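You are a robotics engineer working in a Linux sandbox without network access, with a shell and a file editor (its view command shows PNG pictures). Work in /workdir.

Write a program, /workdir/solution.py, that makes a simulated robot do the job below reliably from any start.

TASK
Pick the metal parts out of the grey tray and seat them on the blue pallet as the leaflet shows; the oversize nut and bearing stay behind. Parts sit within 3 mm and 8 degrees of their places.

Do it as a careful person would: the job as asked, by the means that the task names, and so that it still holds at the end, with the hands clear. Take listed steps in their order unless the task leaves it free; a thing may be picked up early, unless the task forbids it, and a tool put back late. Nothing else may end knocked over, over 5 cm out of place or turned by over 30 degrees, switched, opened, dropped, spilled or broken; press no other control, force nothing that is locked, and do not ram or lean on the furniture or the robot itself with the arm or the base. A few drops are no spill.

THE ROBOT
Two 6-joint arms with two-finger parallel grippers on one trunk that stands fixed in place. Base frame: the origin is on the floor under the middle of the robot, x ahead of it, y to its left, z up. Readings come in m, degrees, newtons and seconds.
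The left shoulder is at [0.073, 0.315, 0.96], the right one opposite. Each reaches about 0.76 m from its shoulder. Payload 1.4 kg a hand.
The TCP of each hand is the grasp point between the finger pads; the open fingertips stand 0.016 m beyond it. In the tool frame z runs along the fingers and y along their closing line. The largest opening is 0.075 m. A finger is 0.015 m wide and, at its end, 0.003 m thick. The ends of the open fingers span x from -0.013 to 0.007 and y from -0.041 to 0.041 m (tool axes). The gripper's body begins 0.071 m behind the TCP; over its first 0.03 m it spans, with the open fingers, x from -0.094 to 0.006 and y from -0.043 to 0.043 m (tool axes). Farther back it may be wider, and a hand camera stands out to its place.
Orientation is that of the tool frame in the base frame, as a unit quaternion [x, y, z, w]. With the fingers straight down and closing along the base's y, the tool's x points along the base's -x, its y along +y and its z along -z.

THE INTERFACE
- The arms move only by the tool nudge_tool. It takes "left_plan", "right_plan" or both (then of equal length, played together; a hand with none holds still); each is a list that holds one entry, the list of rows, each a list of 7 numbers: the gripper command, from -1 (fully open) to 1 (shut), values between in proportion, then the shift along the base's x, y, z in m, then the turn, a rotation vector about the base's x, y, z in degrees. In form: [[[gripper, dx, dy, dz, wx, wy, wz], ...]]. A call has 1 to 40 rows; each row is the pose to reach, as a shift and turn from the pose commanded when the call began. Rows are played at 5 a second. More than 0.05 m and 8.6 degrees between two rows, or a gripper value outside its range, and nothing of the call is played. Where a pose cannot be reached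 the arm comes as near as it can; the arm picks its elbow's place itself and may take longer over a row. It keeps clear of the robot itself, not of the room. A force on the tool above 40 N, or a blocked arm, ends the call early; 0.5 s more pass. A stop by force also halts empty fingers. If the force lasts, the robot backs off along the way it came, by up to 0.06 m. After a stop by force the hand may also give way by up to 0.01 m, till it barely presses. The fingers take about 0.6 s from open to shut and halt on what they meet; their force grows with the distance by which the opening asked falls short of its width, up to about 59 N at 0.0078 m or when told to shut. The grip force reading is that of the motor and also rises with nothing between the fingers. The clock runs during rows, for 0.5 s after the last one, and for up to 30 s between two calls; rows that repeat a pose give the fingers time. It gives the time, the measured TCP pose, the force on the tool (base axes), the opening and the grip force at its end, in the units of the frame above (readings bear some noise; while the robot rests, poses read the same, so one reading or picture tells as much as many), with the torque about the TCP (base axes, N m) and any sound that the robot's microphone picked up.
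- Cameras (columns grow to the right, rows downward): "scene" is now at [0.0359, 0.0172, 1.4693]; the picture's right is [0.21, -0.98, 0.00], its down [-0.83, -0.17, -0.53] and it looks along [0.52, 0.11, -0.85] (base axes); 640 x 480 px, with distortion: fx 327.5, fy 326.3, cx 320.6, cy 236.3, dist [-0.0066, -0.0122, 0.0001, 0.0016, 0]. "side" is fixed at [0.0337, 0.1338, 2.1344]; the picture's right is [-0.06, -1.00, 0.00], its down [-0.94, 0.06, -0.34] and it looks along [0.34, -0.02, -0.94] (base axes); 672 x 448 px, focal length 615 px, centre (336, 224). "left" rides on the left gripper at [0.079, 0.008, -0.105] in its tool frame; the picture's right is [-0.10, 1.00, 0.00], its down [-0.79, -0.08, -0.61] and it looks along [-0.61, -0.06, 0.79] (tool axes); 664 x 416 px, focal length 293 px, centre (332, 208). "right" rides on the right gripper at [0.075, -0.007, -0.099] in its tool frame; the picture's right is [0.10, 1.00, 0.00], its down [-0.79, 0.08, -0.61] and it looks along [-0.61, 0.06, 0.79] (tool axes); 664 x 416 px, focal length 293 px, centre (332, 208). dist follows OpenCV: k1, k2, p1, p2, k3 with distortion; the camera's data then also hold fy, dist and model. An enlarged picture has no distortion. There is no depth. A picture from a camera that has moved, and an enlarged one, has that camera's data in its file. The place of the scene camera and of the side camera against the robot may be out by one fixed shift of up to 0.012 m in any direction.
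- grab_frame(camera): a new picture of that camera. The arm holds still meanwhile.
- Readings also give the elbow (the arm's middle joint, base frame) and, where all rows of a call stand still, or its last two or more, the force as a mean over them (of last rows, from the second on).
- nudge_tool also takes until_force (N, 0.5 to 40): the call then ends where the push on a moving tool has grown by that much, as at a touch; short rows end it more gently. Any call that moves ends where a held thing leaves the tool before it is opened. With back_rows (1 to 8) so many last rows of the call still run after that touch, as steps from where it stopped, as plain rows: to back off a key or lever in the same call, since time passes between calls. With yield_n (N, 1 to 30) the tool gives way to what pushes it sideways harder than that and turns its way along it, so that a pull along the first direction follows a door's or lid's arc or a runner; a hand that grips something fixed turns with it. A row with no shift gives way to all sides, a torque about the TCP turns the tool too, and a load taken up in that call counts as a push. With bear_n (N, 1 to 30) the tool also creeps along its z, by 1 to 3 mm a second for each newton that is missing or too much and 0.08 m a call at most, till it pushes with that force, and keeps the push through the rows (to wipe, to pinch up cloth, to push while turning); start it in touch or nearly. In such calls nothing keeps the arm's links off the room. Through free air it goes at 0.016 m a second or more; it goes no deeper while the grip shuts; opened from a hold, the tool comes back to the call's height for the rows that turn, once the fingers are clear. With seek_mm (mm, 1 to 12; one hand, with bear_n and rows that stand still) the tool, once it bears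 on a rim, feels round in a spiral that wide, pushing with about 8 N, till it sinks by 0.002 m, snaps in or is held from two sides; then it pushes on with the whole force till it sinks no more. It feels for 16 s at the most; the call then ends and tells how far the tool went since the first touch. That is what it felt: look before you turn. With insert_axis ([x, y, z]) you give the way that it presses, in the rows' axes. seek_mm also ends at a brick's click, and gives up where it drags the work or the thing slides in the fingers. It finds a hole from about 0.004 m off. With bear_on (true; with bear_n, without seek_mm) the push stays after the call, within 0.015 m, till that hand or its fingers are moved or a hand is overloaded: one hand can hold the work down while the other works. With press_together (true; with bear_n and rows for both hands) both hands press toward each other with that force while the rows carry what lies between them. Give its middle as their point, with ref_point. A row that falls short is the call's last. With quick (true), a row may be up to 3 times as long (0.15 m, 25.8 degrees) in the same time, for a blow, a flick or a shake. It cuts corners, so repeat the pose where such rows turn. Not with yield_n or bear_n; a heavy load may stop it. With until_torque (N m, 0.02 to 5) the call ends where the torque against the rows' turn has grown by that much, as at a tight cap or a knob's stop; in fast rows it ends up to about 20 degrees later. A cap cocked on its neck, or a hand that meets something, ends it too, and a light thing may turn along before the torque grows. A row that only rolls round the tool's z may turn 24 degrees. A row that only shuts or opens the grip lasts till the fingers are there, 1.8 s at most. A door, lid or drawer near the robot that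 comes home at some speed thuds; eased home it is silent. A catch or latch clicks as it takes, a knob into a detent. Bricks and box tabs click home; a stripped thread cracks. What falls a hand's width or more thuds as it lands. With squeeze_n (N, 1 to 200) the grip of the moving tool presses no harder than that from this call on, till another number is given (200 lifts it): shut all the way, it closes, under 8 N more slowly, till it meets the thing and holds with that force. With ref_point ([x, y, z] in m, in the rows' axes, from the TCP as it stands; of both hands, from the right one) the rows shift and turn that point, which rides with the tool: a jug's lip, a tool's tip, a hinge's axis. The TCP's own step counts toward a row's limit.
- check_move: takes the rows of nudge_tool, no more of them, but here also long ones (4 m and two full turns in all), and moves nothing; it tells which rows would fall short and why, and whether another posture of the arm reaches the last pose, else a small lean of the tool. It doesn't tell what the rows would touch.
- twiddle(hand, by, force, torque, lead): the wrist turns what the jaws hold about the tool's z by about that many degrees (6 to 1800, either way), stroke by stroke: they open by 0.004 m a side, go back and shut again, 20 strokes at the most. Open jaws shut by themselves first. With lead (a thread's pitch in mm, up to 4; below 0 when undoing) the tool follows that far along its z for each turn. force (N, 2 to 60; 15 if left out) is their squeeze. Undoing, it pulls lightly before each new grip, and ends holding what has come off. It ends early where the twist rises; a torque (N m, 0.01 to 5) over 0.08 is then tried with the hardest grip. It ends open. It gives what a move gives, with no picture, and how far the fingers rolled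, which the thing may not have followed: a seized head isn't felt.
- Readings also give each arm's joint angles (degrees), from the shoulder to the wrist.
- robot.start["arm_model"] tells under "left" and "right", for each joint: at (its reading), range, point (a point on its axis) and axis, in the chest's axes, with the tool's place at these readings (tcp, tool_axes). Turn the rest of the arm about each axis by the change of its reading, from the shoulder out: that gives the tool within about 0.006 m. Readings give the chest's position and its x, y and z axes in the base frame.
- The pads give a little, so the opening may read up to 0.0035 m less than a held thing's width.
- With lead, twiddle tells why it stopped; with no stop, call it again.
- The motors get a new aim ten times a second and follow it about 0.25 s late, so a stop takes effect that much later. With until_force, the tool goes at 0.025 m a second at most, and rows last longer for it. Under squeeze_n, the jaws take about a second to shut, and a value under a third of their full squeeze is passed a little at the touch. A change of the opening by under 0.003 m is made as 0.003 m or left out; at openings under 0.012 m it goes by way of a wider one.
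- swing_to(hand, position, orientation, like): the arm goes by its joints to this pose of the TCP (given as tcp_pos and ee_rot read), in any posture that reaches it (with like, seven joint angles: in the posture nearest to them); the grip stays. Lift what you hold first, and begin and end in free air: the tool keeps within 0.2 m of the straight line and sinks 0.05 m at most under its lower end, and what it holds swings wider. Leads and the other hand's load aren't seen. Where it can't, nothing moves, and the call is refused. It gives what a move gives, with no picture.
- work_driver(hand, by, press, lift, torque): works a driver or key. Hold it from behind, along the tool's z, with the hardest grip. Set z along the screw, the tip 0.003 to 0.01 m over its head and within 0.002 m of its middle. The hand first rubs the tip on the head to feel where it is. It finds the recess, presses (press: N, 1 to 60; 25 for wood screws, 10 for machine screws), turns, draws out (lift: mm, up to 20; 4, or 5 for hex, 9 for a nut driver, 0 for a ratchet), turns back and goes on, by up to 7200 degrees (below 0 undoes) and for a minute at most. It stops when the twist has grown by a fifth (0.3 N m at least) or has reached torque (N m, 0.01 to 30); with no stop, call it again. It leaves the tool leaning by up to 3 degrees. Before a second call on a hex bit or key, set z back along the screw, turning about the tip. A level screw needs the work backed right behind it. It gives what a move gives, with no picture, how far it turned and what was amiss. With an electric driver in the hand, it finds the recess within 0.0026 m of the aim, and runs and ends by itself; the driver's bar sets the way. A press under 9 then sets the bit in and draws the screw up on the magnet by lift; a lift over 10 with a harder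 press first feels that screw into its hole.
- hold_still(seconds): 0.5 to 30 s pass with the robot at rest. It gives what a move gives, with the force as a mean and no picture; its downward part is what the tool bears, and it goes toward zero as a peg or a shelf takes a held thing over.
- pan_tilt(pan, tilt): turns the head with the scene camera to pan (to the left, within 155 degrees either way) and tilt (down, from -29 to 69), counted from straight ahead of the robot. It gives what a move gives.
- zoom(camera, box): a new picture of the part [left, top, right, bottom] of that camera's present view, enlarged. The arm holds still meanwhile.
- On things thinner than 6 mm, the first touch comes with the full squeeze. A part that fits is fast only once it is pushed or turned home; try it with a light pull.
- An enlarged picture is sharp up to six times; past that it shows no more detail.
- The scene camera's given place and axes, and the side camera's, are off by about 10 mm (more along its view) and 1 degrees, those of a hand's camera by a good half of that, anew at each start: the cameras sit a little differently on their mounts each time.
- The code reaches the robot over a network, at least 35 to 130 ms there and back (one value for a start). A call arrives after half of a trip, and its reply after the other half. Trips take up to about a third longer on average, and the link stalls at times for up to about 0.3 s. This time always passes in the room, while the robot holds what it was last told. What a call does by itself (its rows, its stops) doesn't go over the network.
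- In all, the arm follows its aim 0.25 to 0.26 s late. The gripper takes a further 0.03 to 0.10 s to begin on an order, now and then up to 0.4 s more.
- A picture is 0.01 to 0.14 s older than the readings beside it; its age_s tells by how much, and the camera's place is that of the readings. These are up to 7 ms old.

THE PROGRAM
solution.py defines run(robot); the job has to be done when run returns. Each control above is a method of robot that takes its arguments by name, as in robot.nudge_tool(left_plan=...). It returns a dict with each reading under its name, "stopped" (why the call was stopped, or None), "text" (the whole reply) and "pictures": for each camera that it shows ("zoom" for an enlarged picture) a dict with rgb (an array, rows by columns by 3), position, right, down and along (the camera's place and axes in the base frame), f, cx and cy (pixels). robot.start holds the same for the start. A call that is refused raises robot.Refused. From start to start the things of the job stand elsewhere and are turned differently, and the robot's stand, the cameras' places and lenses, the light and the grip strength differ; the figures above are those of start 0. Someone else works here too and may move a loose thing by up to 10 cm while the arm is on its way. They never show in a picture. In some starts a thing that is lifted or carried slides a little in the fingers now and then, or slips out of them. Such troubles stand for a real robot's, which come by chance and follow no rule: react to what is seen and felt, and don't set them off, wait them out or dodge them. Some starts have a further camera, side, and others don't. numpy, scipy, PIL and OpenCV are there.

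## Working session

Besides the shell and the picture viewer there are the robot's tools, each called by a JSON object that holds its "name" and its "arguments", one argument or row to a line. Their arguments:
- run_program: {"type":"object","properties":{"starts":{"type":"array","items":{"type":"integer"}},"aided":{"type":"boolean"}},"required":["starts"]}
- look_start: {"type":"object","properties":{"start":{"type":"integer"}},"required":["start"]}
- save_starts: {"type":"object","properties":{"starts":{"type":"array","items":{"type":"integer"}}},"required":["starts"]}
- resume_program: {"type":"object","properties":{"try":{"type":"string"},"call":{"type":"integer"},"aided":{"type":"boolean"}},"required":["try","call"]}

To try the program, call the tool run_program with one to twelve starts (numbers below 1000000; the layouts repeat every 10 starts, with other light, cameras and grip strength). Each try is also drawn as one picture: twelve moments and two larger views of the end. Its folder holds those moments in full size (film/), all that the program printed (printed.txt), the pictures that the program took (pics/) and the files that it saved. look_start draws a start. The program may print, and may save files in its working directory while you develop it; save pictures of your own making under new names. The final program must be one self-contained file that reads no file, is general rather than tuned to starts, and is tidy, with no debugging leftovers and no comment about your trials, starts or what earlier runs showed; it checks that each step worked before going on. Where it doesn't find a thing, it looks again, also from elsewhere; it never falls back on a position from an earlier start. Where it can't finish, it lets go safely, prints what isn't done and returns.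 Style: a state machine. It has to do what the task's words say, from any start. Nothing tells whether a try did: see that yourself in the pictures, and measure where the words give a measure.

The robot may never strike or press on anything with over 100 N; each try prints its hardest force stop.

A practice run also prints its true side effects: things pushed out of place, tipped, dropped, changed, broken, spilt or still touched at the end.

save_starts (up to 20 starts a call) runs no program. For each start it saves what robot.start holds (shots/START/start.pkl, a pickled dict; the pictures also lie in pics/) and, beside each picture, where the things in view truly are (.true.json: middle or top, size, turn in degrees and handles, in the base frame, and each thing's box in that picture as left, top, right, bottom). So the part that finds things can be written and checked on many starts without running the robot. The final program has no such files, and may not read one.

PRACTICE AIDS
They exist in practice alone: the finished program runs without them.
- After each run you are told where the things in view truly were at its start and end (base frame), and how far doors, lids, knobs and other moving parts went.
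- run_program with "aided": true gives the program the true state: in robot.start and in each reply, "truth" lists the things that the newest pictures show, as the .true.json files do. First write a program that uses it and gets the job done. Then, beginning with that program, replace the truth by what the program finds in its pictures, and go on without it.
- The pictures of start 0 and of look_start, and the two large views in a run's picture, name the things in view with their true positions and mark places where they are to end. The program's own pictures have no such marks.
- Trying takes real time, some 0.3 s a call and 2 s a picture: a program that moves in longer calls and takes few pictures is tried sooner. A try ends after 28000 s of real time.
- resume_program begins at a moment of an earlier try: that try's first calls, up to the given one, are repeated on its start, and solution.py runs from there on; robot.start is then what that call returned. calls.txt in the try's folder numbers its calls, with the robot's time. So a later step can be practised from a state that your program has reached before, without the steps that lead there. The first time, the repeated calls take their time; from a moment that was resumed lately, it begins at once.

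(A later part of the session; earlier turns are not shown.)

{"name": "run_program", "arguments": {
  "starts": [163,164,165,166,167,168,169,170],
  "aided": true
}}

```text
start 163: the program ran to its end; ended at 1076 s after 602 calls; force stops 0; side effects: none; picture: runs/053_start163/film.png
truly, at the start (base frame, m): kit pallet middle [0.433, -0.393, 0.761], turned 93.0 degrees; cap screw middle [0.474, 0.161, 0.812], turned 9.0 degrees; cap screw middle [0.472, -0.065, 0.812], turned -14.0 degrees; bronze bush middle [0.549, 0.174, 0.817], turned -90.0 degrees; bronze bush middle [0.477, 0.01, 0.817], turned -90.0 degrees; shaft collar middle [0.549, -0.086, 0.811], turned 110.0 degrees; shaft collar middle [0.406, 0.045, 0.811], turned -15.0 degrees; toothed pulley middle [0.47, 0.082, 0.817], turned -90.0 degrees; ball bearing middle [0.4, 0.111, 0.811], turned -90.0 degrees; steel nut middle [0.554, 0.044, 0.811], turned -76.0 degrees; steel nut middle [0.393, 0.175, 0.811], turned -49.0 degrees; parallel key middle [0.544, 0.104, 0.81], turned -28.0 degrees; parallel key middle [0.403, -0.079, 0.81], turned 14.0 degrees; oversize nut middle [0.393, -0.013, 0.813], turned -70.0 degrees; oversize bearing middle [0.541, -0.02, 0.811], turned -90.0 degrees; grey picking tray middle [0.468, 0.046, 0.799], turned 0.0 degrees
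truly, at the end (base frame, m): kit pallet middle [0.433, -0.393, 0.761], turned 93.0 degrees; cap screw middle [0.385, -0.491, 0.775], turned -12.0 degrees; cap screw middle [0.382, -0.436, 0.775], turned 4.0 degrees; bronze bush middle [0.374, -0.304, 0.777], turned 136.0 degrees; bronze bush middle [0.377, -0.366, 0.777], turned 122.0 degrees; shaft collar middle [0.435, -0.433, 0.772], turned 85.0 degrees; shaft collar middle [0.438, -0.489, 0.772], turned -72.0 degrees; toothed pulley middle [0.432, -0.367, 0.778], turned -147.0 degrees; ball bearing middle [0.426, -0.301, 0.767], turned 2.0 degrees; steel nut middle [0.493, -0.488, 0.766], turned 153.0 degrees; steel nut middle [0.49, -0.436, 0.766], turned -147.0 degrees; parallel key middle [0.482, -0.303, 0.767], turned 93.0 degrees; parallel key middle [0.486, -0.372, 0.767], turned -87.0 degrees
All twelve parts are seated.
real 912 cpu 130

start 164: the program ran to its end; ended at 1829 s after 989 calls; force stops 0; side effects: none; picture: runs/053_start164/film.png
truly, at the start (base frame, m): kit pallet middle [0.517, -0.282, 0.761], turned 170.0 degrees; cap screw middle [0.533, 0.283, 0.812], turned 4.0 degrees; cap screw middle [0.513, 0.058, 0.812], turned -18.0 degrees; bronze bush middle [0.609, 0.29, 0.817], turned -94.0 degrees; bronze bush middle [0.523, 0.132, 0.817], turned -94.0 degrees; shaft collar middle [0.588, 0.031, 0.811], turned 106.0 degrees; shaft collar middle [0.456, 0.173, 0.811], turned -19.0 degrees; toothed pulley middle [0.522, 0.204, 0.817], turned -94.0 degrees; ball bearing middle [0.455, 0.239, 0.811], turned -94.0 degrees; steel nut middle [0.603, 0.16, 0.811], turned -80.0 degrees; steel nut middle [0.453, 0.303, 0.811], turned -53.0 degrees; parallel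 key middle [0.598, 0.221, 0.81], turned -32.0 degrees; parallel key middle [0.443, 0.049, 0.81], turned 10.0 degrees; oversize nut middle [0.438, 0.116, 0.813], turned -74.0 degrees; oversize bearing middle [0.585, 0.097, 0.811], turned -94.0 degrees; grey picking tray middle [0.518, 0.168, 0.799], turned -4.0 degrees
truly, at the end (base frame, m): kit pallet middle [0.517, -0.282, 0.761], turned 170.0 degrees; cap screw middle [0.647, -0.356, 0.764], turned 72.0 degrees; cap screw middle [0.603, -0.351, 0.775], turned 55.0 degrees; bronze bush middle [0.417, -0.32, 0.777], turned -129.0 degrees; bronze bush middle [0.478, -0.33, 0.777], turned -160.0 degrees; shaft collar middle [0.557, -0.288, 0.772], turned 140.0 degrees; shaft collar middle [0.612, -0.298, 0.772], turned 149.0 degrees; toothed pulley middle [0.492, -0.278, 0.778], turned 109.0 degrees; ball bearing middle [0.426, -0.268, 0.767], turned 163.0 degrees; steel nut middle [0.571, -0.236, 0.766], turned -70.0 degrees; steel nut middle [0.623, -0.245, 0.766], turned 110.0 degrees; parallel key middle [0.439, -0.213, 0.767], turned -10.0 degrees; parallel key middle [0.509, -0.225, 0.767], turned -10.0 degrees
Not seated: screw.
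real 1343 cpu 216

start 165: the program ran to its end; ended at 1158 s after 670 calls; force stops 0; side effects: none; picture: runs/053_start165/film.png
truly, at the start (base frame, m): kit pallet middle [0.419, -0.241, 0.761], turned -160.0 degrees; cap screw middle [0.374, 0.344, 0.812], turned 10.0 degrees; cap screw middle [0.375, 0.118, 0.812], turned -13.0 degrees; bronze bush middle [0.448, 0.359, 0.817], turned -89.0 degrees; bronze bush middle [0.378, 0.193, 0.817], turned -89.0 degrees; shaft collar middle [0.452, 0.099, 0.811], turned 111.0 degrees; shaft collar middle [0.307, 0.228, 0.811], turned -14.0 degrees; toothed pulley middle [0.37, 0.265, 0.817], turned -89.0 degrees; ball bearing middle [0.3, 0.294, 0.811], turned -89.0 degrees; steel nut middle [0.455, 0.229, 0.811], turned -75.0 degrees; steel nut middle [0.292, 0.357, 0.811], turned -48.0 degrees; parallel key middle [0.444, 0.289, 0.81], turned -27.0 degrees; parallel key middle [0.306, 0.104, 0.81], turned 15.0 degrees; oversize nut middle [0.295, 0.169, 0.813], turned -69.0 degrees; grey picking tray middle [0.369, 0.229, 0.799], turned 1.0 degrees; oversize bearing middle [0.443, 0.165, 0.811], turned -89.0 degrees
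truly, at the end (base frame, m): kit pallet middle [0.419, -0.241, 0.761], turned -160.0 degrees; cap screw middle [0.528, -0.258, 0.775], turned 51.0 degrees; cap screw middle [0.476, -0.277, 0.775], turned -19.0 degrees; bronze bush middle [0.352, -0.324, 0.777], turned -115.0 degrees; bronze bush middle [0.411, -0.302, 0.777], turned -156.0 degrees; shaft collar middle [0.457, -0.227, 0.772], turned -36.0 degrees; shaft collar middle [0.51, -0.208, 0.772], turned -99.0 degrees; toothed pulley middle [0.395, -0.25, 0.778], turned -68.0 degrees; ball bearing middle [0.334, -0.274, 0.767], turned 140.0 degrees; steel nut middle [0.444, -0.174, 0.766], turned -100.0 degrees; steel nut middle [0.492, -0.156, 0.766], turned -159.0 degrees; parallel key middle [0.318, -0.221, 0.767], turned 20.0 degrees; parallel key middle [0.384, -0.196, 0.767], turned 20.0 degrees; grey picking tray middle [0.369, 0.229, 0.799], turned 1.0 degrees; oversize nut middle [0.295, 0.17, 0.813], turned -69.0 degrees
All twelve parts are seated.
real 987 cpu 160

start 166: the program ran to its end; ended at 1504 s after 791 calls; force stops 0; side effects: none; picture: runs/053_start166/film.png
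truly, at the start (base frame, m): kit pallet middle [0.506, -0.187, 0.761], turned -23.0 degrees; cap screw middle [0.479, 0.346, 0.812], turned 15.0 degrees; cap screw middle [0.502, 0.122, 0.812], turned -8.0 degrees; bronze bush middle [0.553, 0.368, 0.817], turned -83.0 degrees; bronze bush middle [0.499, 0.196, 0.817], turned -83.0 degrees; shaft collar middle [0.581, 0.11, 0.811], turned 117.0 degrees; shaft collar middle [0.425, 0.224, 0.811], turned -8.0 degrees; toothed pulley middle [0.484, 0.267, 0.817], turned -83.0 degrees; ball bearing middle [0.411, 0.289, 0.811], turned -83.0 degrees; steel nut middle [0.572, 0.239, 0.811], turned -69.0 degrees; steel nut middle [0.397, 0.352, 0.811], turned -42.0 degrees; parallel key middle [0.555, 0.298, 0.81], turned -21.0 degrees; parallel key middle [0.435, 0.1, 0.81], turned 21.0 degrees; oversize nut middle [0.418, 0.165, 0.813], turned -63.0 degrees; grey picking tray middle [0.486, 0.231, 0.799], turned 7.0 degrees; oversize bearing middle [0.566, 0.174, 0.811], turned -83.0 degrees
truly, at the end (base frame, m): kit pallet middle [0.506, -0.187, 0.761], turned -23.0 degrees; cap screw middle [0.491, -0.122, 0.775], turned -13.0 degrees; cap screw middle [0.439, -0.1, 0.775], turned 12.0 degrees; bronze bush middle [0.613, -0.173, 0.777], turned -128.0 degrees; bronze bush middle [0.555, -0.149, 0.777], turned 17.0 degrees; shaft collar middle [0.417, -0.15, 0.772], turned 139.0 degrees; shaft collar middle [0.47, -0.172, 0.772], turned 88.0 degrees; toothed pulley middle [0.53, -0.198, 0.778], turned -96.0 degrees; ball bearing middle [0.593, -0.221, 0.767], turned 133.0 degrees; steel nut middle [0.395, -0.199, 0.766], turned -143.0 degrees; steel nut middle [0.443, -0.219, 0.766], turned -144.0 degrees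; parallel key middle [0.566, -0.271, 0.767], turned -23.0 degrees; parallel key middle [0.502, -0.244, 0.767], turned -23.0 degrees
All twelve parts are seated.
real 1223 cpu 218

start 167: the program ran to its end; ended at 1182 s after 642 calls; force stops 0; side effects: none; picture: runs/053_start167/film.png
truly, at the start (base frame, m): kit pallet middle [0.433, -0.335, 0.761], turned -11.0 degrees; cap screw middle [0.47, 0.166, 0.812], turned 6.0 degrees; cap screw middle [0.458, -0.06, 0.812], turned -16.0 degrees; bronze bush middle [0.546, 0.176, 0.817], turned -92.0 degrees; bronze bush middle [0.466, 0.015, 0.817], turned -92.0 degrees; shaft collar middle [0.535, -0.084, 0.811], turned 108.0 degrees; shaft collar middle [0.397, 0.053, 0.811], turned -17.0 degrees; toothed pulley middle [0.462, 0.087, 0.817], turned -92.0 degrees; ball bearing middle [0.393, 0.119, 0.811], turned -92.0 degrees; steel nut middle [0.545, 0.046, 0.811], turned -78.0 degrees; steel nut middle [0.39, 0.183, 0.811], turned -51.0 degrees; parallel key middle [0.537, 0.106, 0.81], turned -30.0 degrees; parallel key middle [0.389, -0.071, 0.81], turned 12.0 degrees; oversize nut middle [0.381, -0.004, 0.813], turned -72.0 degrees; oversize bearing middle [0.529, -0.017, 0.811], turned -92.0 degrees; grey picking tray middle [0.459, 0.051, 0.799], turned -2.0 degrees
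truly, at the end (base frame, m): kit pallet middle [0.433, -0.335, 0.761], turned -11.0 degrees; cap screw middle [0.349, -0.264, 0.775], turned -29.0 degrees; cap screw middle [0.404, -0.274, 0.775], turned -7.0 degrees; bronze bush middle [0.533, -0.299, 0.777], turned -149.0 degrees; bronze bush middle [0.473, -0.287, 0.777], turned -14.0 degrees; shaft collar middle [0.393, -0.326, 0.772], turned -68.0 degrees; shaft collar middle [0.338, -0.316, 0.772], turned -141.0 degrees; toothed pulley middle [0.458, -0.34, 0.778], turned 161.0 degrees; ball bearing middle [0.523, -0.351, 0.767], turned -81.0 degrees; steel nut middle [0.326, -0.369, 0.766], turned 170.0 degrees; steel nut middle [0.377, -0.378, 0.766], turned -131.0 degrees; parallel key middle [0.509, -0.405, 0.767], turned -11.0 degrees; parallel key middle [0.439, -0.392, 0.767], turned -11.0 degrees
All twelve parts are seated.
real 1028 cpu 182

start 168: the program ran to its end; ended at 1128 s after 640 calls; force stops 0; side effects: none; picture: runs/053_start168/film.png
truly, at the start (base frame, m): kit pallet middle [0.459, -0.278, 0.761], turned 152.0 degrees; cap screw middle [0.448, 0.31, 0.812], turned 9.0 degrees; cap screw middle [0.447, 0.084, 0.812], turned -14.0 degrees; bronze bush middle [0.523, 0.324, 0.817], turned -89.0 degrees; bronze bush middle [0.451, 0.159, 0.817], turned -89.0 degrees; shaft collar middle [0.524, 0.064, 0.811], turned 111.0 degrees; shaft collar middle [0.381, 0.195, 0.811], turned -14.0 degrees; toothed pulley middle [0.444, 0.231, 0.817], turned -89.0 degrees; ball bearing middle [0.374, 0.261, 0.811], turned -89.0 degrees; steel nut middle [0.529, 0.194, 0.811], turned -75.0 degrees; steel nut middle [0.367, 0.325, 0.811], turned -48.0 degrees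; parallel key middle [0.518, 0.254, 0.81], turned -27.0 degrees; parallel key middle [0.378, 0.071, 0.81], turned 15.0 degrees; oversize nut middle [0.367, 0.137, 0.813], turned -69.0 degrees; grey picking tray middle [0.443, 0.195, 0.799], turned 1.0 degrees; oversize bearing middle [0.515, 0.13, 0.811], turned -89.0 degrees
truly, at the end (base frame, m): kit pallet middle [0.459, -0.278, 0.761], turned 152.0 degrees; cap screw middle [0.519, -0.371, 0.775], turned 80.0 degrees; cap screw middle [0.469, -0.344, 0.775], turned 67.0 degrees; bronze bush middle [0.352, -0.283, 0.777], turned 0.0 degrees; bronze bush middle [0.407, -0.312, 0.777], turned -124.0 degrees; shaft collar middle [0.494, -0.297, 0.772], turned 131.0 degrees; shaft collar middle [0.544, -0.323, 0.772], turned -44.0 degrees; toothed pulley middle [0.436, -0.266, 0.778], turned -96.0 degrees; ball bearing middle [0.376, -0.237, 0.767], turned -30.0 degrees; steel nut middle [0.525, -0.252, 0.766], turned -88.0 degrees; steel nut middle [0.571, -0.277, 0.766], turned 32.0 degrees; parallel key middle [0.407, -0.189, 0.767], turned -28.0 degrees; parallel key middle [0.468, -0.222, 0.767], turned -28.0 degrees; oversize nut middle [0.367, 0.137, 0.813], turned -69.0 degrees; grey picking tray middle [0.443, 0.195, 0.799], turned 1.0 degrees
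All twelve parts are seated.
real 922 cpu 147

start 169: the program ran to its end; ended at 947 s after 547 calls; force stops 0; side effects: none; picture: runs/053_start169/film.png
truly, at the start (base frame, m): kit pallet middle [0.432, -0.32, 0.761], turned 145.0 degrees; cap screw middle [0.43, 0.218, 0.812], turned 6.0 degrees; cap screw middle [0.417, -0.008, 0.812], turned -17.0 degrees; bronze bush middle [0.505, 0.228, 0.817], turned -92.0 degrees; bronze bush middle [0.425, 0.067, 0.817], turned -92.0 degrees; shaft collar middle [0.493, -0.032, 0.811], turned 108.0 degrees; shaft collar middle [0.357, 0.106, 0.811], turned -17.0 degrees; toothed pulley middle [0.422, 0.139, 0.817], turned -92.0 degrees; ball bearing middle [0.353, 0.172, 0.811], turned -92.0 degrees; steel nut middle [0.504, 0.098, 0.811], turned -78.0 degrees; steel nut middle [0.35, 0.236, 0.811], turned -51.0 degrees; parallel key middle [0.497, 0.158, 0.81], turned -30.0 degrees; parallel key middle [0.348, -0.018, 0.81], turned 12.0 degrees; oversize nut middle [0.34, 0.048, 0.813], turned -72.0 degrees; oversize bearing middle [0.488, 0.034, 0.811], turned -92.0 degrees; grey picking tray middle [0.418, 0.103, 0.799], turned -2.0 degrees
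truly, at the end (base frame, m): kit pallet middle [0.432, -0.32, 0.761], turned 145.0 degrees; cap screw middle [0.434, -0.386, 0.775], turned 83.0 degrees; cap screw middle [0.48, -0.418, 0.775], turned -30.0 degrees; bronze bush middle [0.325, -0.312, 0.777], turned -101.0 degrees; bronze bush middle [0.376, -0.347, 0.777], turned 100.0 degrees; shaft collar middle [0.464, -0.343, 0.772], turned -30.0 degrees; shaft collar middle [0.51, -0.374, 0.772], turned -47.0 degrees; toothed pulley middle [0.411, -0.305, 0.778], turned -144.0 degrees; ball bearing middle [0.355, -0.27, 0.767], turned 71.0 degrees; steel nut middle [0.543, -0.331, 0.766], turned -95.0 degrees; steel nut middle [0.501, -0.301, 0.766], turned -95.0 degrees; parallel key middle [0.39, -0.225, 0.767], turned -35.0 degrees; parallel key middle [0.447, -0.265, 0.767], turned -35.0 degrees
All twelve parts are seated.
real 782 cpu 116

start 170: the program ran to its end; ended at 1343 s after 737 calls; force stops 0; side effects: none; picture: runs/053_start170/film.png
truly, at the start (base frame, m): kit pallet middle [0.513, -0.117, 0.761], turned -43.0 degrees; cap screw middle [0.521, 0.417, 0.812], turned 16.0 degrees; cap screw middle [0.548, 0.193, 0.812], turned -7.0 degrees; bronze bush middle [0.594, 0.44, 0.817], turned -82.0 degrees; bronze bush middle [0.543, 0.267, 0.817], turned -82.0 degrees; shaft collar middle [0.627, 0.182, 0.811], turned 118.0 degrees; shaft collar middle [0.469, 0.294, 0.811], turned -7.0 degrees; toothed pulley middle [0.527, 0.338, 0.817], turned -82.0 degrees; ball bearing middle [0.454, 0.358, 0.811], turned -82.0 degrees; steel nut middle [0.615, 0.312, 0.811], turned -68.0 degrees; steel nut middle [0.439, 0.421, 0.811], turned -41.0 degrees; parallel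 key middle [0.597, 0.37, 0.81], turned -20.0 degrees; parallel key middle [0.481, 0.17, 0.81], turned 22.0 degrees; oversize nut middle [0.462, 0.234, 0.813], turned -62.0 degrees; grey picking tray middle [0.53, 0.302, 0.799], turned 8.0 degrees; oversize bearing middle [0.61, 0.246, 0.811], turned -82.0 degrees
truly, at the end (base frame, m): kit pallet middle [0.513, -0.117, 0.761], turned -43.0 degrees; cap screw middle [0.479, -0.012, 0.775], turned -50.0 degrees; cap screw middle [0.52, -0.05, 0.775], turned 20.0 degrees; bronze bush middle [0.617, -0.14, 0.777], turned 85.0 degrees; bronze bush middle [0.571, -0.098, 0.777], turned 131.0 degrees; shaft collar middle [0.484, -0.089, 0.772], turned 141.0 degrees; shaft collar middle [0.443, -0.051, 0.772], turned 136.0 degrees; toothed pulley middle [0.532, -0.135, 0.778], turned 100.0 degrees; ball bearing middle [0.581, -0.179, 0.767], turned 170.0 degrees; steel nut middle [0.442, -0.125, 0.766], turned -103.0 degrees; steel nut middle [0.404, -0.089, 0.766], turned -163.0 degrees; parallel key middle [0.54, -0.217, 0.767], turned -43.0 degrees; parallel key middle [0.489, -0.168, 0.767], turned -43.0 degrees; oversize nut middle [0.462, 0.234, 0.813], turned -62.0 degrees; grey picking tray middle [0.53, 0.302, 0.799], turned 8.0 degrees
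All twelve parts are seated.
real 1081 cpu 156
```

```bash
cd /workdir/dev; ls; cat build.sh final.sh; wc -l *.py; cat rec.py
```

```text
__pycache__
arm.py
base.py
build.sh
c133.py
c133b.py
cal2.py
cal3.py
calls.py
cand_039.py
cmds.py
devlib.py
ed.py
exp1.py
exp2.py
exp3.py
exp4.py
exp5.py
exp6.py
exp7.py
final.py
final.sh
find.py
good_029.py
good_046.py
job.py
judge.py
kin.py
kin0.py
kincal.py
lg.py
lg.sh
lint.py
load.py
meas.py
mkscene.py
mont.py
moved.py
odd.sh
old
old10
old11
old2
old3
old4
old5
old6
old7
old8
old9
palcal.pkl
palcal.py
pallet.py
partcal.py
pics.py
plan.py
reach1.py
reach2.py
reach3.py
reach4.py
rec.py
rp.py
shapes.py
st1.py
st2.py
t1.py
t10.py
t11.py
t12.py
t13.py
t14.py
t15.py
t16.py
t17.py
t18.py
t19.py
t2.py
t20.py
t21.py
t22.py
t23.py
t24.py
t25.py
t26.py
t27.py
t28.py
t29.py
t3.py
t30.py
t31.py
t32.py
t33.py
t34.py
t35.py
t36.py
t37.py
t38.py
t39.py
t4.py
t40.py
t41.py
t42.py
t43.py
t44.py
t45.py
t46.py
t47.py
t48.py
t49.py
t5.py
t50.py
t51.py
t52.py
t53.py
t54.py
t55.py
t56.py
t57.py
t58.py
t59.py
t6.py
t60.py
t61.py
t62.py
t63.py
t64.py
t65.py
t66.py
t67.py
t7.py
t70.py
t71.py
t72.py
t73.py
t74.py
t75.py
t76.py
t77.py
t78.py
t79.py
t8.py
t80.py
t81.py
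t82.py
t83.py
t84.py
t85.py
t86.py
t87.py
t9.py
t_kin.py
vis.py
wall1.py
#!/bin/bash
cd /workdir/dev; cat kin.py vis.py shapes.py pallet.py arm.py find.py plan.py ${1:-job.py} rec.py > ../solution.py; python -m py_compile ../solution.py && wc -l ../solution.py
#!/bin/bash
cd /workdir/dev; cat kin.py vis.py shapes.py pallet.py arm.py find.py plan.py job.py | grep -v '^ *if DEBUG' > final.py; python -m py_compile final.py && python lint.py final.py && [ "$1" = install ] && cp final.py ../solution.py; wc -l final.py
   303 arm.py
    48 base.py
    11 c133.py
     7 c133b.py
    28 cal2.py
    27 cal3.py
     8 calls.py
  2238 cand_039.py
    17 cmds.py
    35 devlib.py
    11 ed.py
    30 exp1.py
    36 exp2.py
    38 exp3.py
    38 exp4.py
    27 exp5.py
    24 exp6.py
    35 exp7.py
  2286 final.py
   431 find.py
  2178 good_029.py
  2286 good_046.py
   417 job.py
    19 judge.py
   169 kin.py
    23 kin0.py
    29 kincal.py
    25 lg.py
    15 lint.py
    13 load.py
    10 meas.py
     5 mkscene.py
    14 mont.py
    12 moved.py
    84 palcal.py
   148 pallet.py
    65 partcal.py
     7 pics.py
   327 plan.py
    21 reach1.py
    23 reach2.py
    38 reach3.py
    21 reach4.py
    72 rec.py
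    17 rp.py
   234 shapes.py
     9 st1.py
    26 st2.py
    12 t1.py
    19 t10.py
     7 t11.py
    16 t12.py
    11 t13.py
    18 t14.py
    24 t15.py
    13 t16.py
     8 t17.py
    17 t18.py
    11 t19.py
    23 t2.py
    27 t20.py
    12 t21.py
    16 t22.py
    15 t23.py
    10 t24.py
    29 t25.py
    24 t26.py
    15 t27.py
    30 t28.py
    13 t29.py
    18 t3.py
    15 t30.py
    15 t31.py
    17 t32.py
    15 t33.py
     6 t34.py
    19 t35.py
     6 t36.py
    13 t37.py
     9 t38.py
    15 t39.py
    11 t4.py
    13 t40.py
    15 t41.py
    12 t42.py
    16 t43.py
    26 t44.py
    17 t45.py
     8 t46.py
    14 t47.py
    10 t48.py
    19 t49.py
     5 t5.py
    21 t50.py
    12 t51.py
    15 t52.py
    17 t53.py
    25 t54.py
    24 t55.py
    10 t56.py
    17 t57.py
    24 t58.py
    18 t59.py
    16 t6.py
     6 t60.py
    14 t61.py
    22 t62.py
    15 t63.py
     6 t64.py
     9 t65.py
    20 t66.py
    40 t67.py
    40 t7.py
    12 t70.py
    17 t71.py
    31 t72.py
    10 t73.py
    22 t74.py
    12 t75.py
    25 t76.py
    22 t77.py
    17 t78.py
     7 t79.py
    21 t8.py
    27 t80.py
    10 t81.py
     9 t82.py
    27 t83.py
    15 t84.py
    17 t85.py
    14 t86.py
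    10 t87.py
    17 t9.py
     6 t_kin.py
   301 vis.py
    32 wall1.py
 13721 total

import pickle as _pk, time as _time, traceback as _tb, os as _os
np.set_printoptions(precision=1,suppress=True,linewidth=170)
DEBUG=True
_L=[]
def log(*a): _L.append('%d '%len(REC.log)+' '.join(str(x) for x in a))
def say(m):
    if m.cost==math.inf: return 'NONE'
    T=m.frame@m.grip.frame; q=m.arm.solve(T); G=m.grip.frame
    return '%s%.1f a%d t%d j6=%.0f w%d %s'%(m.arm.hand[0].upper(),m.cost,math.degrees(math.copysign(math.acos(min(1,-G[2,2])),-G[2,0])),math.copysign(math.degrees(math.acos(min(1,-T[2,2]))),-T[2,0]),q[5]/DEG,m.grip.width*1e3,('seat' if m.seat else '@%.2f,%.2f,%.2f'%tuple(m.frame[:3,3]))+(' ROUGH%d'%math.degrees(math.acos(np.clip(m.frame[2,2],-1,1))) if m.grip.rough else ''))
def note(what,name,view,model,fit,*more):
    if what in('take','held','still','sits','pallet') : REC.views.append(dict(n=len(REC.log),what=what,name=name,cam=view.frame.copy(),prior=model.frame.copy(),fit=fit.frame,share=fit.share,ground=getattr(getattr(model,'ground',None),'name',None)))
    if what in('still','sits','locate','identify'):
        REC.notes.append((len(REC.log),what,name,fit.share,more))
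        if what=='identify' or fit.share>{'still':.5,'sits':.47,'locate':.64}[what] and (what!='sits' or (more[0]<1.7 and more[1]<.3 and (more[2]<1.1 or more[3]<2.5))): return
    log(' ',what,name,'%.2f'%fit.share,*[np.round(m,1) if np.ndim(m) else round(float(m),2) for m in more])
    im=view.rgb[:,:,::-1].copy(); E=edges_in_sight(model,view,fit.frame); U=view.pixels(apply(fit.frame,E.points)[E.seen])
    for u in U:
        if abs(u).max()<5000: cv2.circle(im,tuple(int(x) for x in u*8),6,(0,0,255),-1,cv2.LINE_AA,3)
    if what in('still','sits') and len(U): im=cv2.resize(cv2.getRectSubPix(im,(200,150),tuple(map(float,U.mean(0)))),None,fx=2,fy=2)
    cv2.imwrite('n%04d_%s_%s.jpg'%(len(REC.log),what,name.replace(' ','')),im)
class Rec:
    def __init__(s,r):
        if 'left' not in r.start.get('pictures',{}):
            r.start['pictures']={c:r.grab_frame(camera=c)['pictures'][c] for c in('scene','left','right')}
        s.r=r; s.start=r.start; s.Refused=r.Refused; s.log=[]; s.t0=_time.time(); s.notes=[]; s.views=[]; s.dice=np.random.default_rng(int(r.start["pictures"]["scene"]["rgb"].sum()))
    def __getattr__(s,name):
        def f(**k):
            if DROP and name=='nudge_tool' and JOB.held and JOB.holding() and _L and _state() in('deliver','take','line_up'):
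                key=list(k)[0]; rows=[list(x) for x in k[key][0]]
                if len(rows)>=4 and s.dice.uniform()<DROP*len(rows)/16:
                    i=s.dice.integers(1,len(rows)-1); n=len(rows); rows=rows[:i+1]+[list(rows[min(j,n-1)]) for j in range(i+1,max(n,i+7))]
                    for x in rows[i:i+3]: x[0]=float(np.clip(1-2*(JOB.move.grip.width+.006)/.075,-1,1))
                    if len(rows)<=40: k={key:[rows]}; log('DROP',JOB.held.kind.name,'row',i,'of',n,(JOB.move.arm.tool()[:3,3]+rows[i][1:4])*1e3)
            a=getattr(s.r,name)(**k)
            b=dict(a); b['pictures']={c:{x:y for x,y in p.items() if x!='rgb'} for c,p in a.get('pictures',{}).items()}
            s.log.append((name,k,b))
            if a.get('stopped'): log('[stopped]',a['stopped'])
            if 'out of reach' in a.get('text',''): log('[reach]',[l[55:150] for l in a['text'].split('\n') if 'out of reach' in l])
            if 'sound' in a or 'thud' in a.get('text',''): log('[sound]',a.get('sound'),[l for l in a['text'].split('\n') if 'thud' in l])
            if len(s.log)>LIMIT: raise SystemExit
            return a
        return f
    def save(s):
        _pk.dump(dict(start=s.start,log=s.log,notes=s.notes,views=s.views,arms=[dict(hand=a.hand,sightings=a.sightings,mount=a.mount,errors=a.errors) for a in JOB.arms]),open('rec.pkl','wb')); open('log.txt','w').write('\n'.join(_L)+'\n')
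_run=run
LIMIT=1500
DROP=0.07
FILLED={3:1,8:8}
FORCE_FAR=False
if FORCE_FAR:
    _grips=grips
    def grips(kind,gap=GAP):
        for g in _grips(kind,gap):
            p=round(math.degrees(math.copysign(math.acos(min(1,-g.frame[2,2])),-g.frame[2,0])))
            if kind.name!='screw': g.cost+={38:-1,44:-4,50:-7}.get(p,9)+3
            yield g
def _state():
    for l in _L[::-1]:
        w=l.split()
        if len(w)==2 and hasattr(Job,w[1]): return w[1]
def run(robot):
    global REC,JOB
    REC=Rec(robot)
    JOB=Job(REC)
    if robot.start['time_s']>5:
        for seat in JOB.scene.pallet.seats[:FILLED[int(robot.start['time_s'])//100]]: seat.filled=True
        seated=Pallet.seated; Pallet.seated=lambda p:[] if p.frame is None else seated(p)
    try: JOB.run()
    except SystemExit: print('LIMIT')
    finally:
        REC.save(); print('real',round(_time.time()-REC.t0),'cpu',round(_time.process_time()))
```

```bash
cd /workdir/dev; python lg.py 053_start164 | tail -120
```

```text
== 053_start164
|calibrate| P.91[-14 4 -4 -3 -1 -5] P.92[-8 -2 -2 -0 -1 -0] P.90 P.91 P.86 P.91 P.97 P.90 P.57[-2 -14 5 -1 4 -1] P.88[-3 -0 6 -1 0 -0] P.92 P.88 P.94 P.92 P.89 P.88 
69 screw L7.9 a90 t3 j-51 @0.52,0.32,0.81 P.83 T.78 . g16.5 > L7.9 a90 t3 j-107 @0.41,-0.10,0.75 P.96 P.96 d-1 
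92 screw R4.5 a-50 t36 j17 @0.41,-0.10,0.75 P.82 T.69 . g16.5 > R3.3 a-50 t-50 j91 seat |DROP screw row 28 of 34 [ 591. -342.8 887.8]| |lose| |LOST screw 0.0 [ 599. -345.9 864.5]| |sits screw 0.12 1.65 0.42 2.06 10.51| |sits screw 0.02 0.76 1.0 4.53 8.01| |search| P.90 |swept table None 0.0 [766.8 104.1 751.2]| P.87 P.90 P.87 P.90 |swept table None 0.0 [ 747.2 -221.3 751.2]| 
139 screw L13.1 a102 t15 j85 @0.49,0.05,0.81 P.87 T.74 . g16.7 > L12.5 a102 t15 j-89 @0.38,-0.09,0.75 P.98 P.98 d-0 |sits screw 0.08 0.69 0.42 2.87 10.93| |sits screw 0.01 0.54 1.0 5.39 7.31| 
163 screw R7.0 a-54 t31 j0 @0.38,-0.09,0.75 P.88 T.68 . g16.5 > R5.2 a-54 t-55 j91 seat H.81 P.80 H.83 P.79 ..... i-0 |sits screw 0.02 0.18 1.0 4.78 8.0| |search| P.90 P.89 P.87 P.85 |swept table ('screw', 180) 0.01 [969.6 115.7 751.2]| |swept table None 0.0 [791.8 168.4 751.2]| |swept table None 0.0 [879.9 -6.3 751.2]| |swept table None 0.0 [760.1 182. 751.2]| P.86 |swept table None 0.0 [ 782. -200.7 751.2]| |swept table None 0.0 [760.6 -17.7 751.2]| 
224 screw 0 NONE |sits screw 0.02 0.14 1.0 5.13 8.33| |search| P.87 P.86 P.89 P.89 |swept table None 0.0 [784.2 -0.4 751.2]| |swept table None 0.0 [793.2 173.2 751.2]| |swept table None 0.0 [874.4 40.1 751.2]| |swept table None 0.0 [919. 138.5 751.2]| P.88 |swept table ('screw', 86) 0.28 [ 744.3 -288.3 751.2]| |swept table None 0.0 [ 743.1 -184.6 751.2]| 
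258 screw 1 NONE |make_room| |drag| |DRAG None False| |sits screw 0.01 0.73 1.0 5.56 7.3| |search| P.88 P.90 P.85 P.88 |swept table None 0.0 [786.8 -1.8 751.2]| |swept table None 0.0 [789. 183. 751.2]| |swept table None 0.0 [875.9 50.4 751.2]| P.86 |swept table ('screw', 86) 0.11 [ 543.7 -372.3 751.2]| 
290 screw 0 NONE |sits screw 0.02 0.07 1.0 3.52 7.52| |search| P.87 |swept table ('screw', 180) 0.02 [786.6 151.3 751.2]| P.92 P.89 P.83 P.87 |swept table None 0.0 [ 765.9 -115.3 751.2]| |swept table None 0.0 [ 776.6 -274.1 751.2]| 
323 screw 0 NONE |sits screw 0.02 0.81 1.0 3.87 7.34| |search| P.90 |swept table ('screw', 86) 0.02 [778. 76.8 751.2]| P.88 P.89 P.85 P.86 |swept table None 0.0 [ 771.8 -252.3 751.2]| |swept table None 0.0 [741.6 -72.5 751.2]| 
358 screw 0 NONE |sits screw 0.01 0.18 1.0 6.31 7.46| 
361 bush L3.4 a0 t0 j-61 @0.52,0.14,0.81 P.81 T.83 . g20.8 > L3.4 a0 t0 j-107 @0.41,-0.08,0.74 P.99 P.99 d-1 |sits screw 0.02 0.8 1.0 4.22 7.33| 
384 bush R0.0 a0 t0 j44 @0.41,-0.08,0.74 P.76 T.69 . g20.8 > R0.0 a0 t0 j3 seat H.72 P.83 H.79 P.91 ... i0 |sits screw 0.01 0.18 1.0 8.92 7.94| 
409 bush L3.9 a21 t21 j-1 @0.60,0.30,0.81 P.83 T.84 . g20.8 > L3.4 a21 t21 j23 @0.43,-0.10,0.74 P.88 d-0 |sits screw 0.01 0.08 1.0 5.72 7.39| 
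431 bush R0.0 a0 t0 j20 @0.43,-0.11,0.74 P.79 T.72 . g20.8 > R0.0 a0 t0 j3 seat H.65 P.82 H.75 P.84 . i-0 |sits screw 0.01 0.03 1.0 4.91 7.3| 
455 collar L5.1 a-11 t-11 j20 @0.45,0.18,0.81 P.87 T.80 . g30.5 > L5.0 a-11 t-11 j-102 @0.41,-0.10,0.74 P.94 d-1 |sits screw 0.02 0.27 1.0 4.43 7.25| 
479 collar R1.5 a21 t21 j8 @0.41,-0.10,0.74 P.83 T.78 . g30.5 > R1.0 a21 t22 j7 seat H.84 P.87[-6 -0 1 0 0 0] H.84 P.86 . m[-2 -2 -5] .. i-0 |sits screw 0.01 0.04 1.0 7.06 7.49| 
506 collar L5.2 a32 t31 j-21 @0.59,0.04,0.81 P.84 T.85 ..... g30.5 > L4.2 a32 t32 j21 @0.48,-0.13,0.74 |DROP collar row 8 of 10 [ 470.7 -125.1 793.2]| |lose| |LOST collar 0.0 [ 473.3 -125.4 798.9]| |sits screw 0.02 0.05 1.0 5.65 7.34| 
529 collar R0.3 a11 t12 j22 @0.48,-0.13,0.74 P.88 T.80 . g30.2 > R0.1 a11 t12 j-6 seat H.88 P.78 H.85 P.81 . i-0 |sits screw 0.02 0.2 1.0 4.16 7.42| 
552 pulley L3.4 a0 t-1 j48 @0.52,0.22,0.81 P.85 T.68 . g20.8 > L3.4 a0 t0 j-107 @0.41,-0.08,0.74 P.94 P.94 d-1 |sits screw 0.01 0.05 1.0 5.39 7.45| 
576 pulley R0.0 a0 t0 j65 @0.41,-0.08,0.74 P.83 T.76 . g20.3 > R0.0 a0 t0 j-5 seat H.81 P.73 H.82 P.77 m[-2 -1 -5] .... i-1 |sits screw 0.01 0.05 1.0 5.99 7.4| 
603 bearing L3.7 a0 t0 j-1 @0.45,0.25,0.81 P.86 T.92 . g45.6 > L3.7 a0 t0 j-107 @0.41,-0.08,0.74 P.98 P.98 d-1 |sits screw 0.01 0.05 1.0 5.69 7.47| 
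627 bearing R0.3 a0 t0 j39 @0.41,-0.08,0.74 P.83 T.86 . g45.6 > R0.0 a0 t0 j-30 seat H.73 P.78 H.77 P.78 ... i0 |sits screw 0.00 0.15 1.0 8.3 7.29| 
653 nut L5.4 a0 t0 j-44 @0.45,0.31,0.81 P.87 T.80 . g23.0 > L5.4 a0 t0 j-107 @0.41,-0.08,0.74 P.92 d-2 |sits screw 0.02 0.13 1.0 4.21 7.3| 
676 nut R2.0 a32 t32 j-48 @0.41,-0.08,0.74 P.77 P.77 T.82 . g22.7 > R0.9 a32 t32 j12 seat H.87 P.78 H.87 P.78 . i1 w2 |sits screw 0.01 0.1 1.0 5.08 7.66| 
701 nut L4.8 a21 t21 j-1 @0.60,0.17,0.81 P.85 T.87 .. m[-2 -2 -6] . g23.0 > L4.3 a21 t21 j25 @0.41,-0.10,0.74 P.85 d-0 |sits screw 0.01 0.06 1.0 6.56 7.29| 
726 nut R0.9 a21 t21 j-5 @0.41,-0.11,0.74 P.87 T.79 . g23.0 > R0.5 a21 t22 j-46 seat H.94 P.79 H.92 P.70 m[-3 1 -4] .... i2 w2 |sits screw 0.01 0.14 1.0 8.12 7.62| 
755 key R1.2 a21 t22 j29 @0.44,0.06,0.81 P.86 T.87 . g18.9 > R0.7 a21 t22 j16 seat |DROP key row 8 of 11 [ 502.5 -182.3 922.4]| |[sound] None ['heard: thud']| |lose| |LOST key 0.0 [ 504. -211.4 841.1]| |sits screw 0.01 0.03 1.0 6.93 8.28| 
775 key R18.1 a0 t0 j-66 @0.51,-0.17,0.74 ROUGH0 P.88 T.63 . g55.1 > R6.0 a0 t0 j-6 @0.41,-0.42,0.74 ROUGH0 P.85 d-0 |sits screw 0.01 0.11 1.0 5.39 7.41| 
796 key R2.7 a11 t12 j83 @0.41,-0.42,0.74 P.86[0 -2 -6 -0 1 -0] P.85[-1 -2 -8 -1 2 -0] T.58 . g19.2 > R1.1 a11 t12 j16 seat |DROP key row 5 of 20 [ 425.2 -368.4 836.4]| |lose| |LOST key 0.0 [ 503.6 -212.3 838.7]| |sits screw 0.02 0.11 1.0 5.31 7.28| 
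815 key R2.5 a11 t12 j78 @0.42,-0.39,0.74 P.69 T.58 . g19.2 > R1.6 a11 t12 j16 seat H.81 P.81 H.93 P.83 .. i0 |sits screw 0.00 0.02 1.0 8.68 7.28| 
841 key L4.2 a21 t21 j-19 @0.59,0.23,0.81 P.91 T.92 . g18.9 > L3.8 a21 t21 j23 @0.43,-0.10,0.74 P.86 d1 |sits screw 0.00 0.04 1.0 8.16 7.48| 
863 key R0.3 a0 t0 j49 @0.43,-0.11,0.74 P.80 T.64 . g19.2 > R0.3 a0 t0 j18 seat H.69 P.86 H.71 P.90 ..... i3 w3 |sits screw 0.00 0.03 1.0 8.94 7.32| |finish| |sits screw 0.00 0.46 1.0 8.13 7.62| |search| P.90 |swept table None 0.0 [774.6 47.4 751.2]| P.90 P.93 P.85 P.85 
923 screw 0 NONE |sits screw 0.01 0.15 1.0 8.05 7.76| |search| P.90 |swept table None 0.0 [812.1 162.7 751.2]| P.88 P.90 P.86 P.84 |swept table None 0.0 [ 769.6 -258.4 751.2]| 
953 screw 0 NONE |sits screw 0.02 0.01 1.0 4.54 7.93| |search| P.91 |swept table ('screw', 86) 0.06 [772.6 89.1 751.2]| |swept table None 0.0 [788.1 164.2 751.2]| P.84 |swept table None 0.0 [749. -98.9 751.2]| P.99 P.99 P.88 P.79 
986 screw 0 NONE |sits screw 0.02 0.16 1.0 5.84 7.97| |finish|
```

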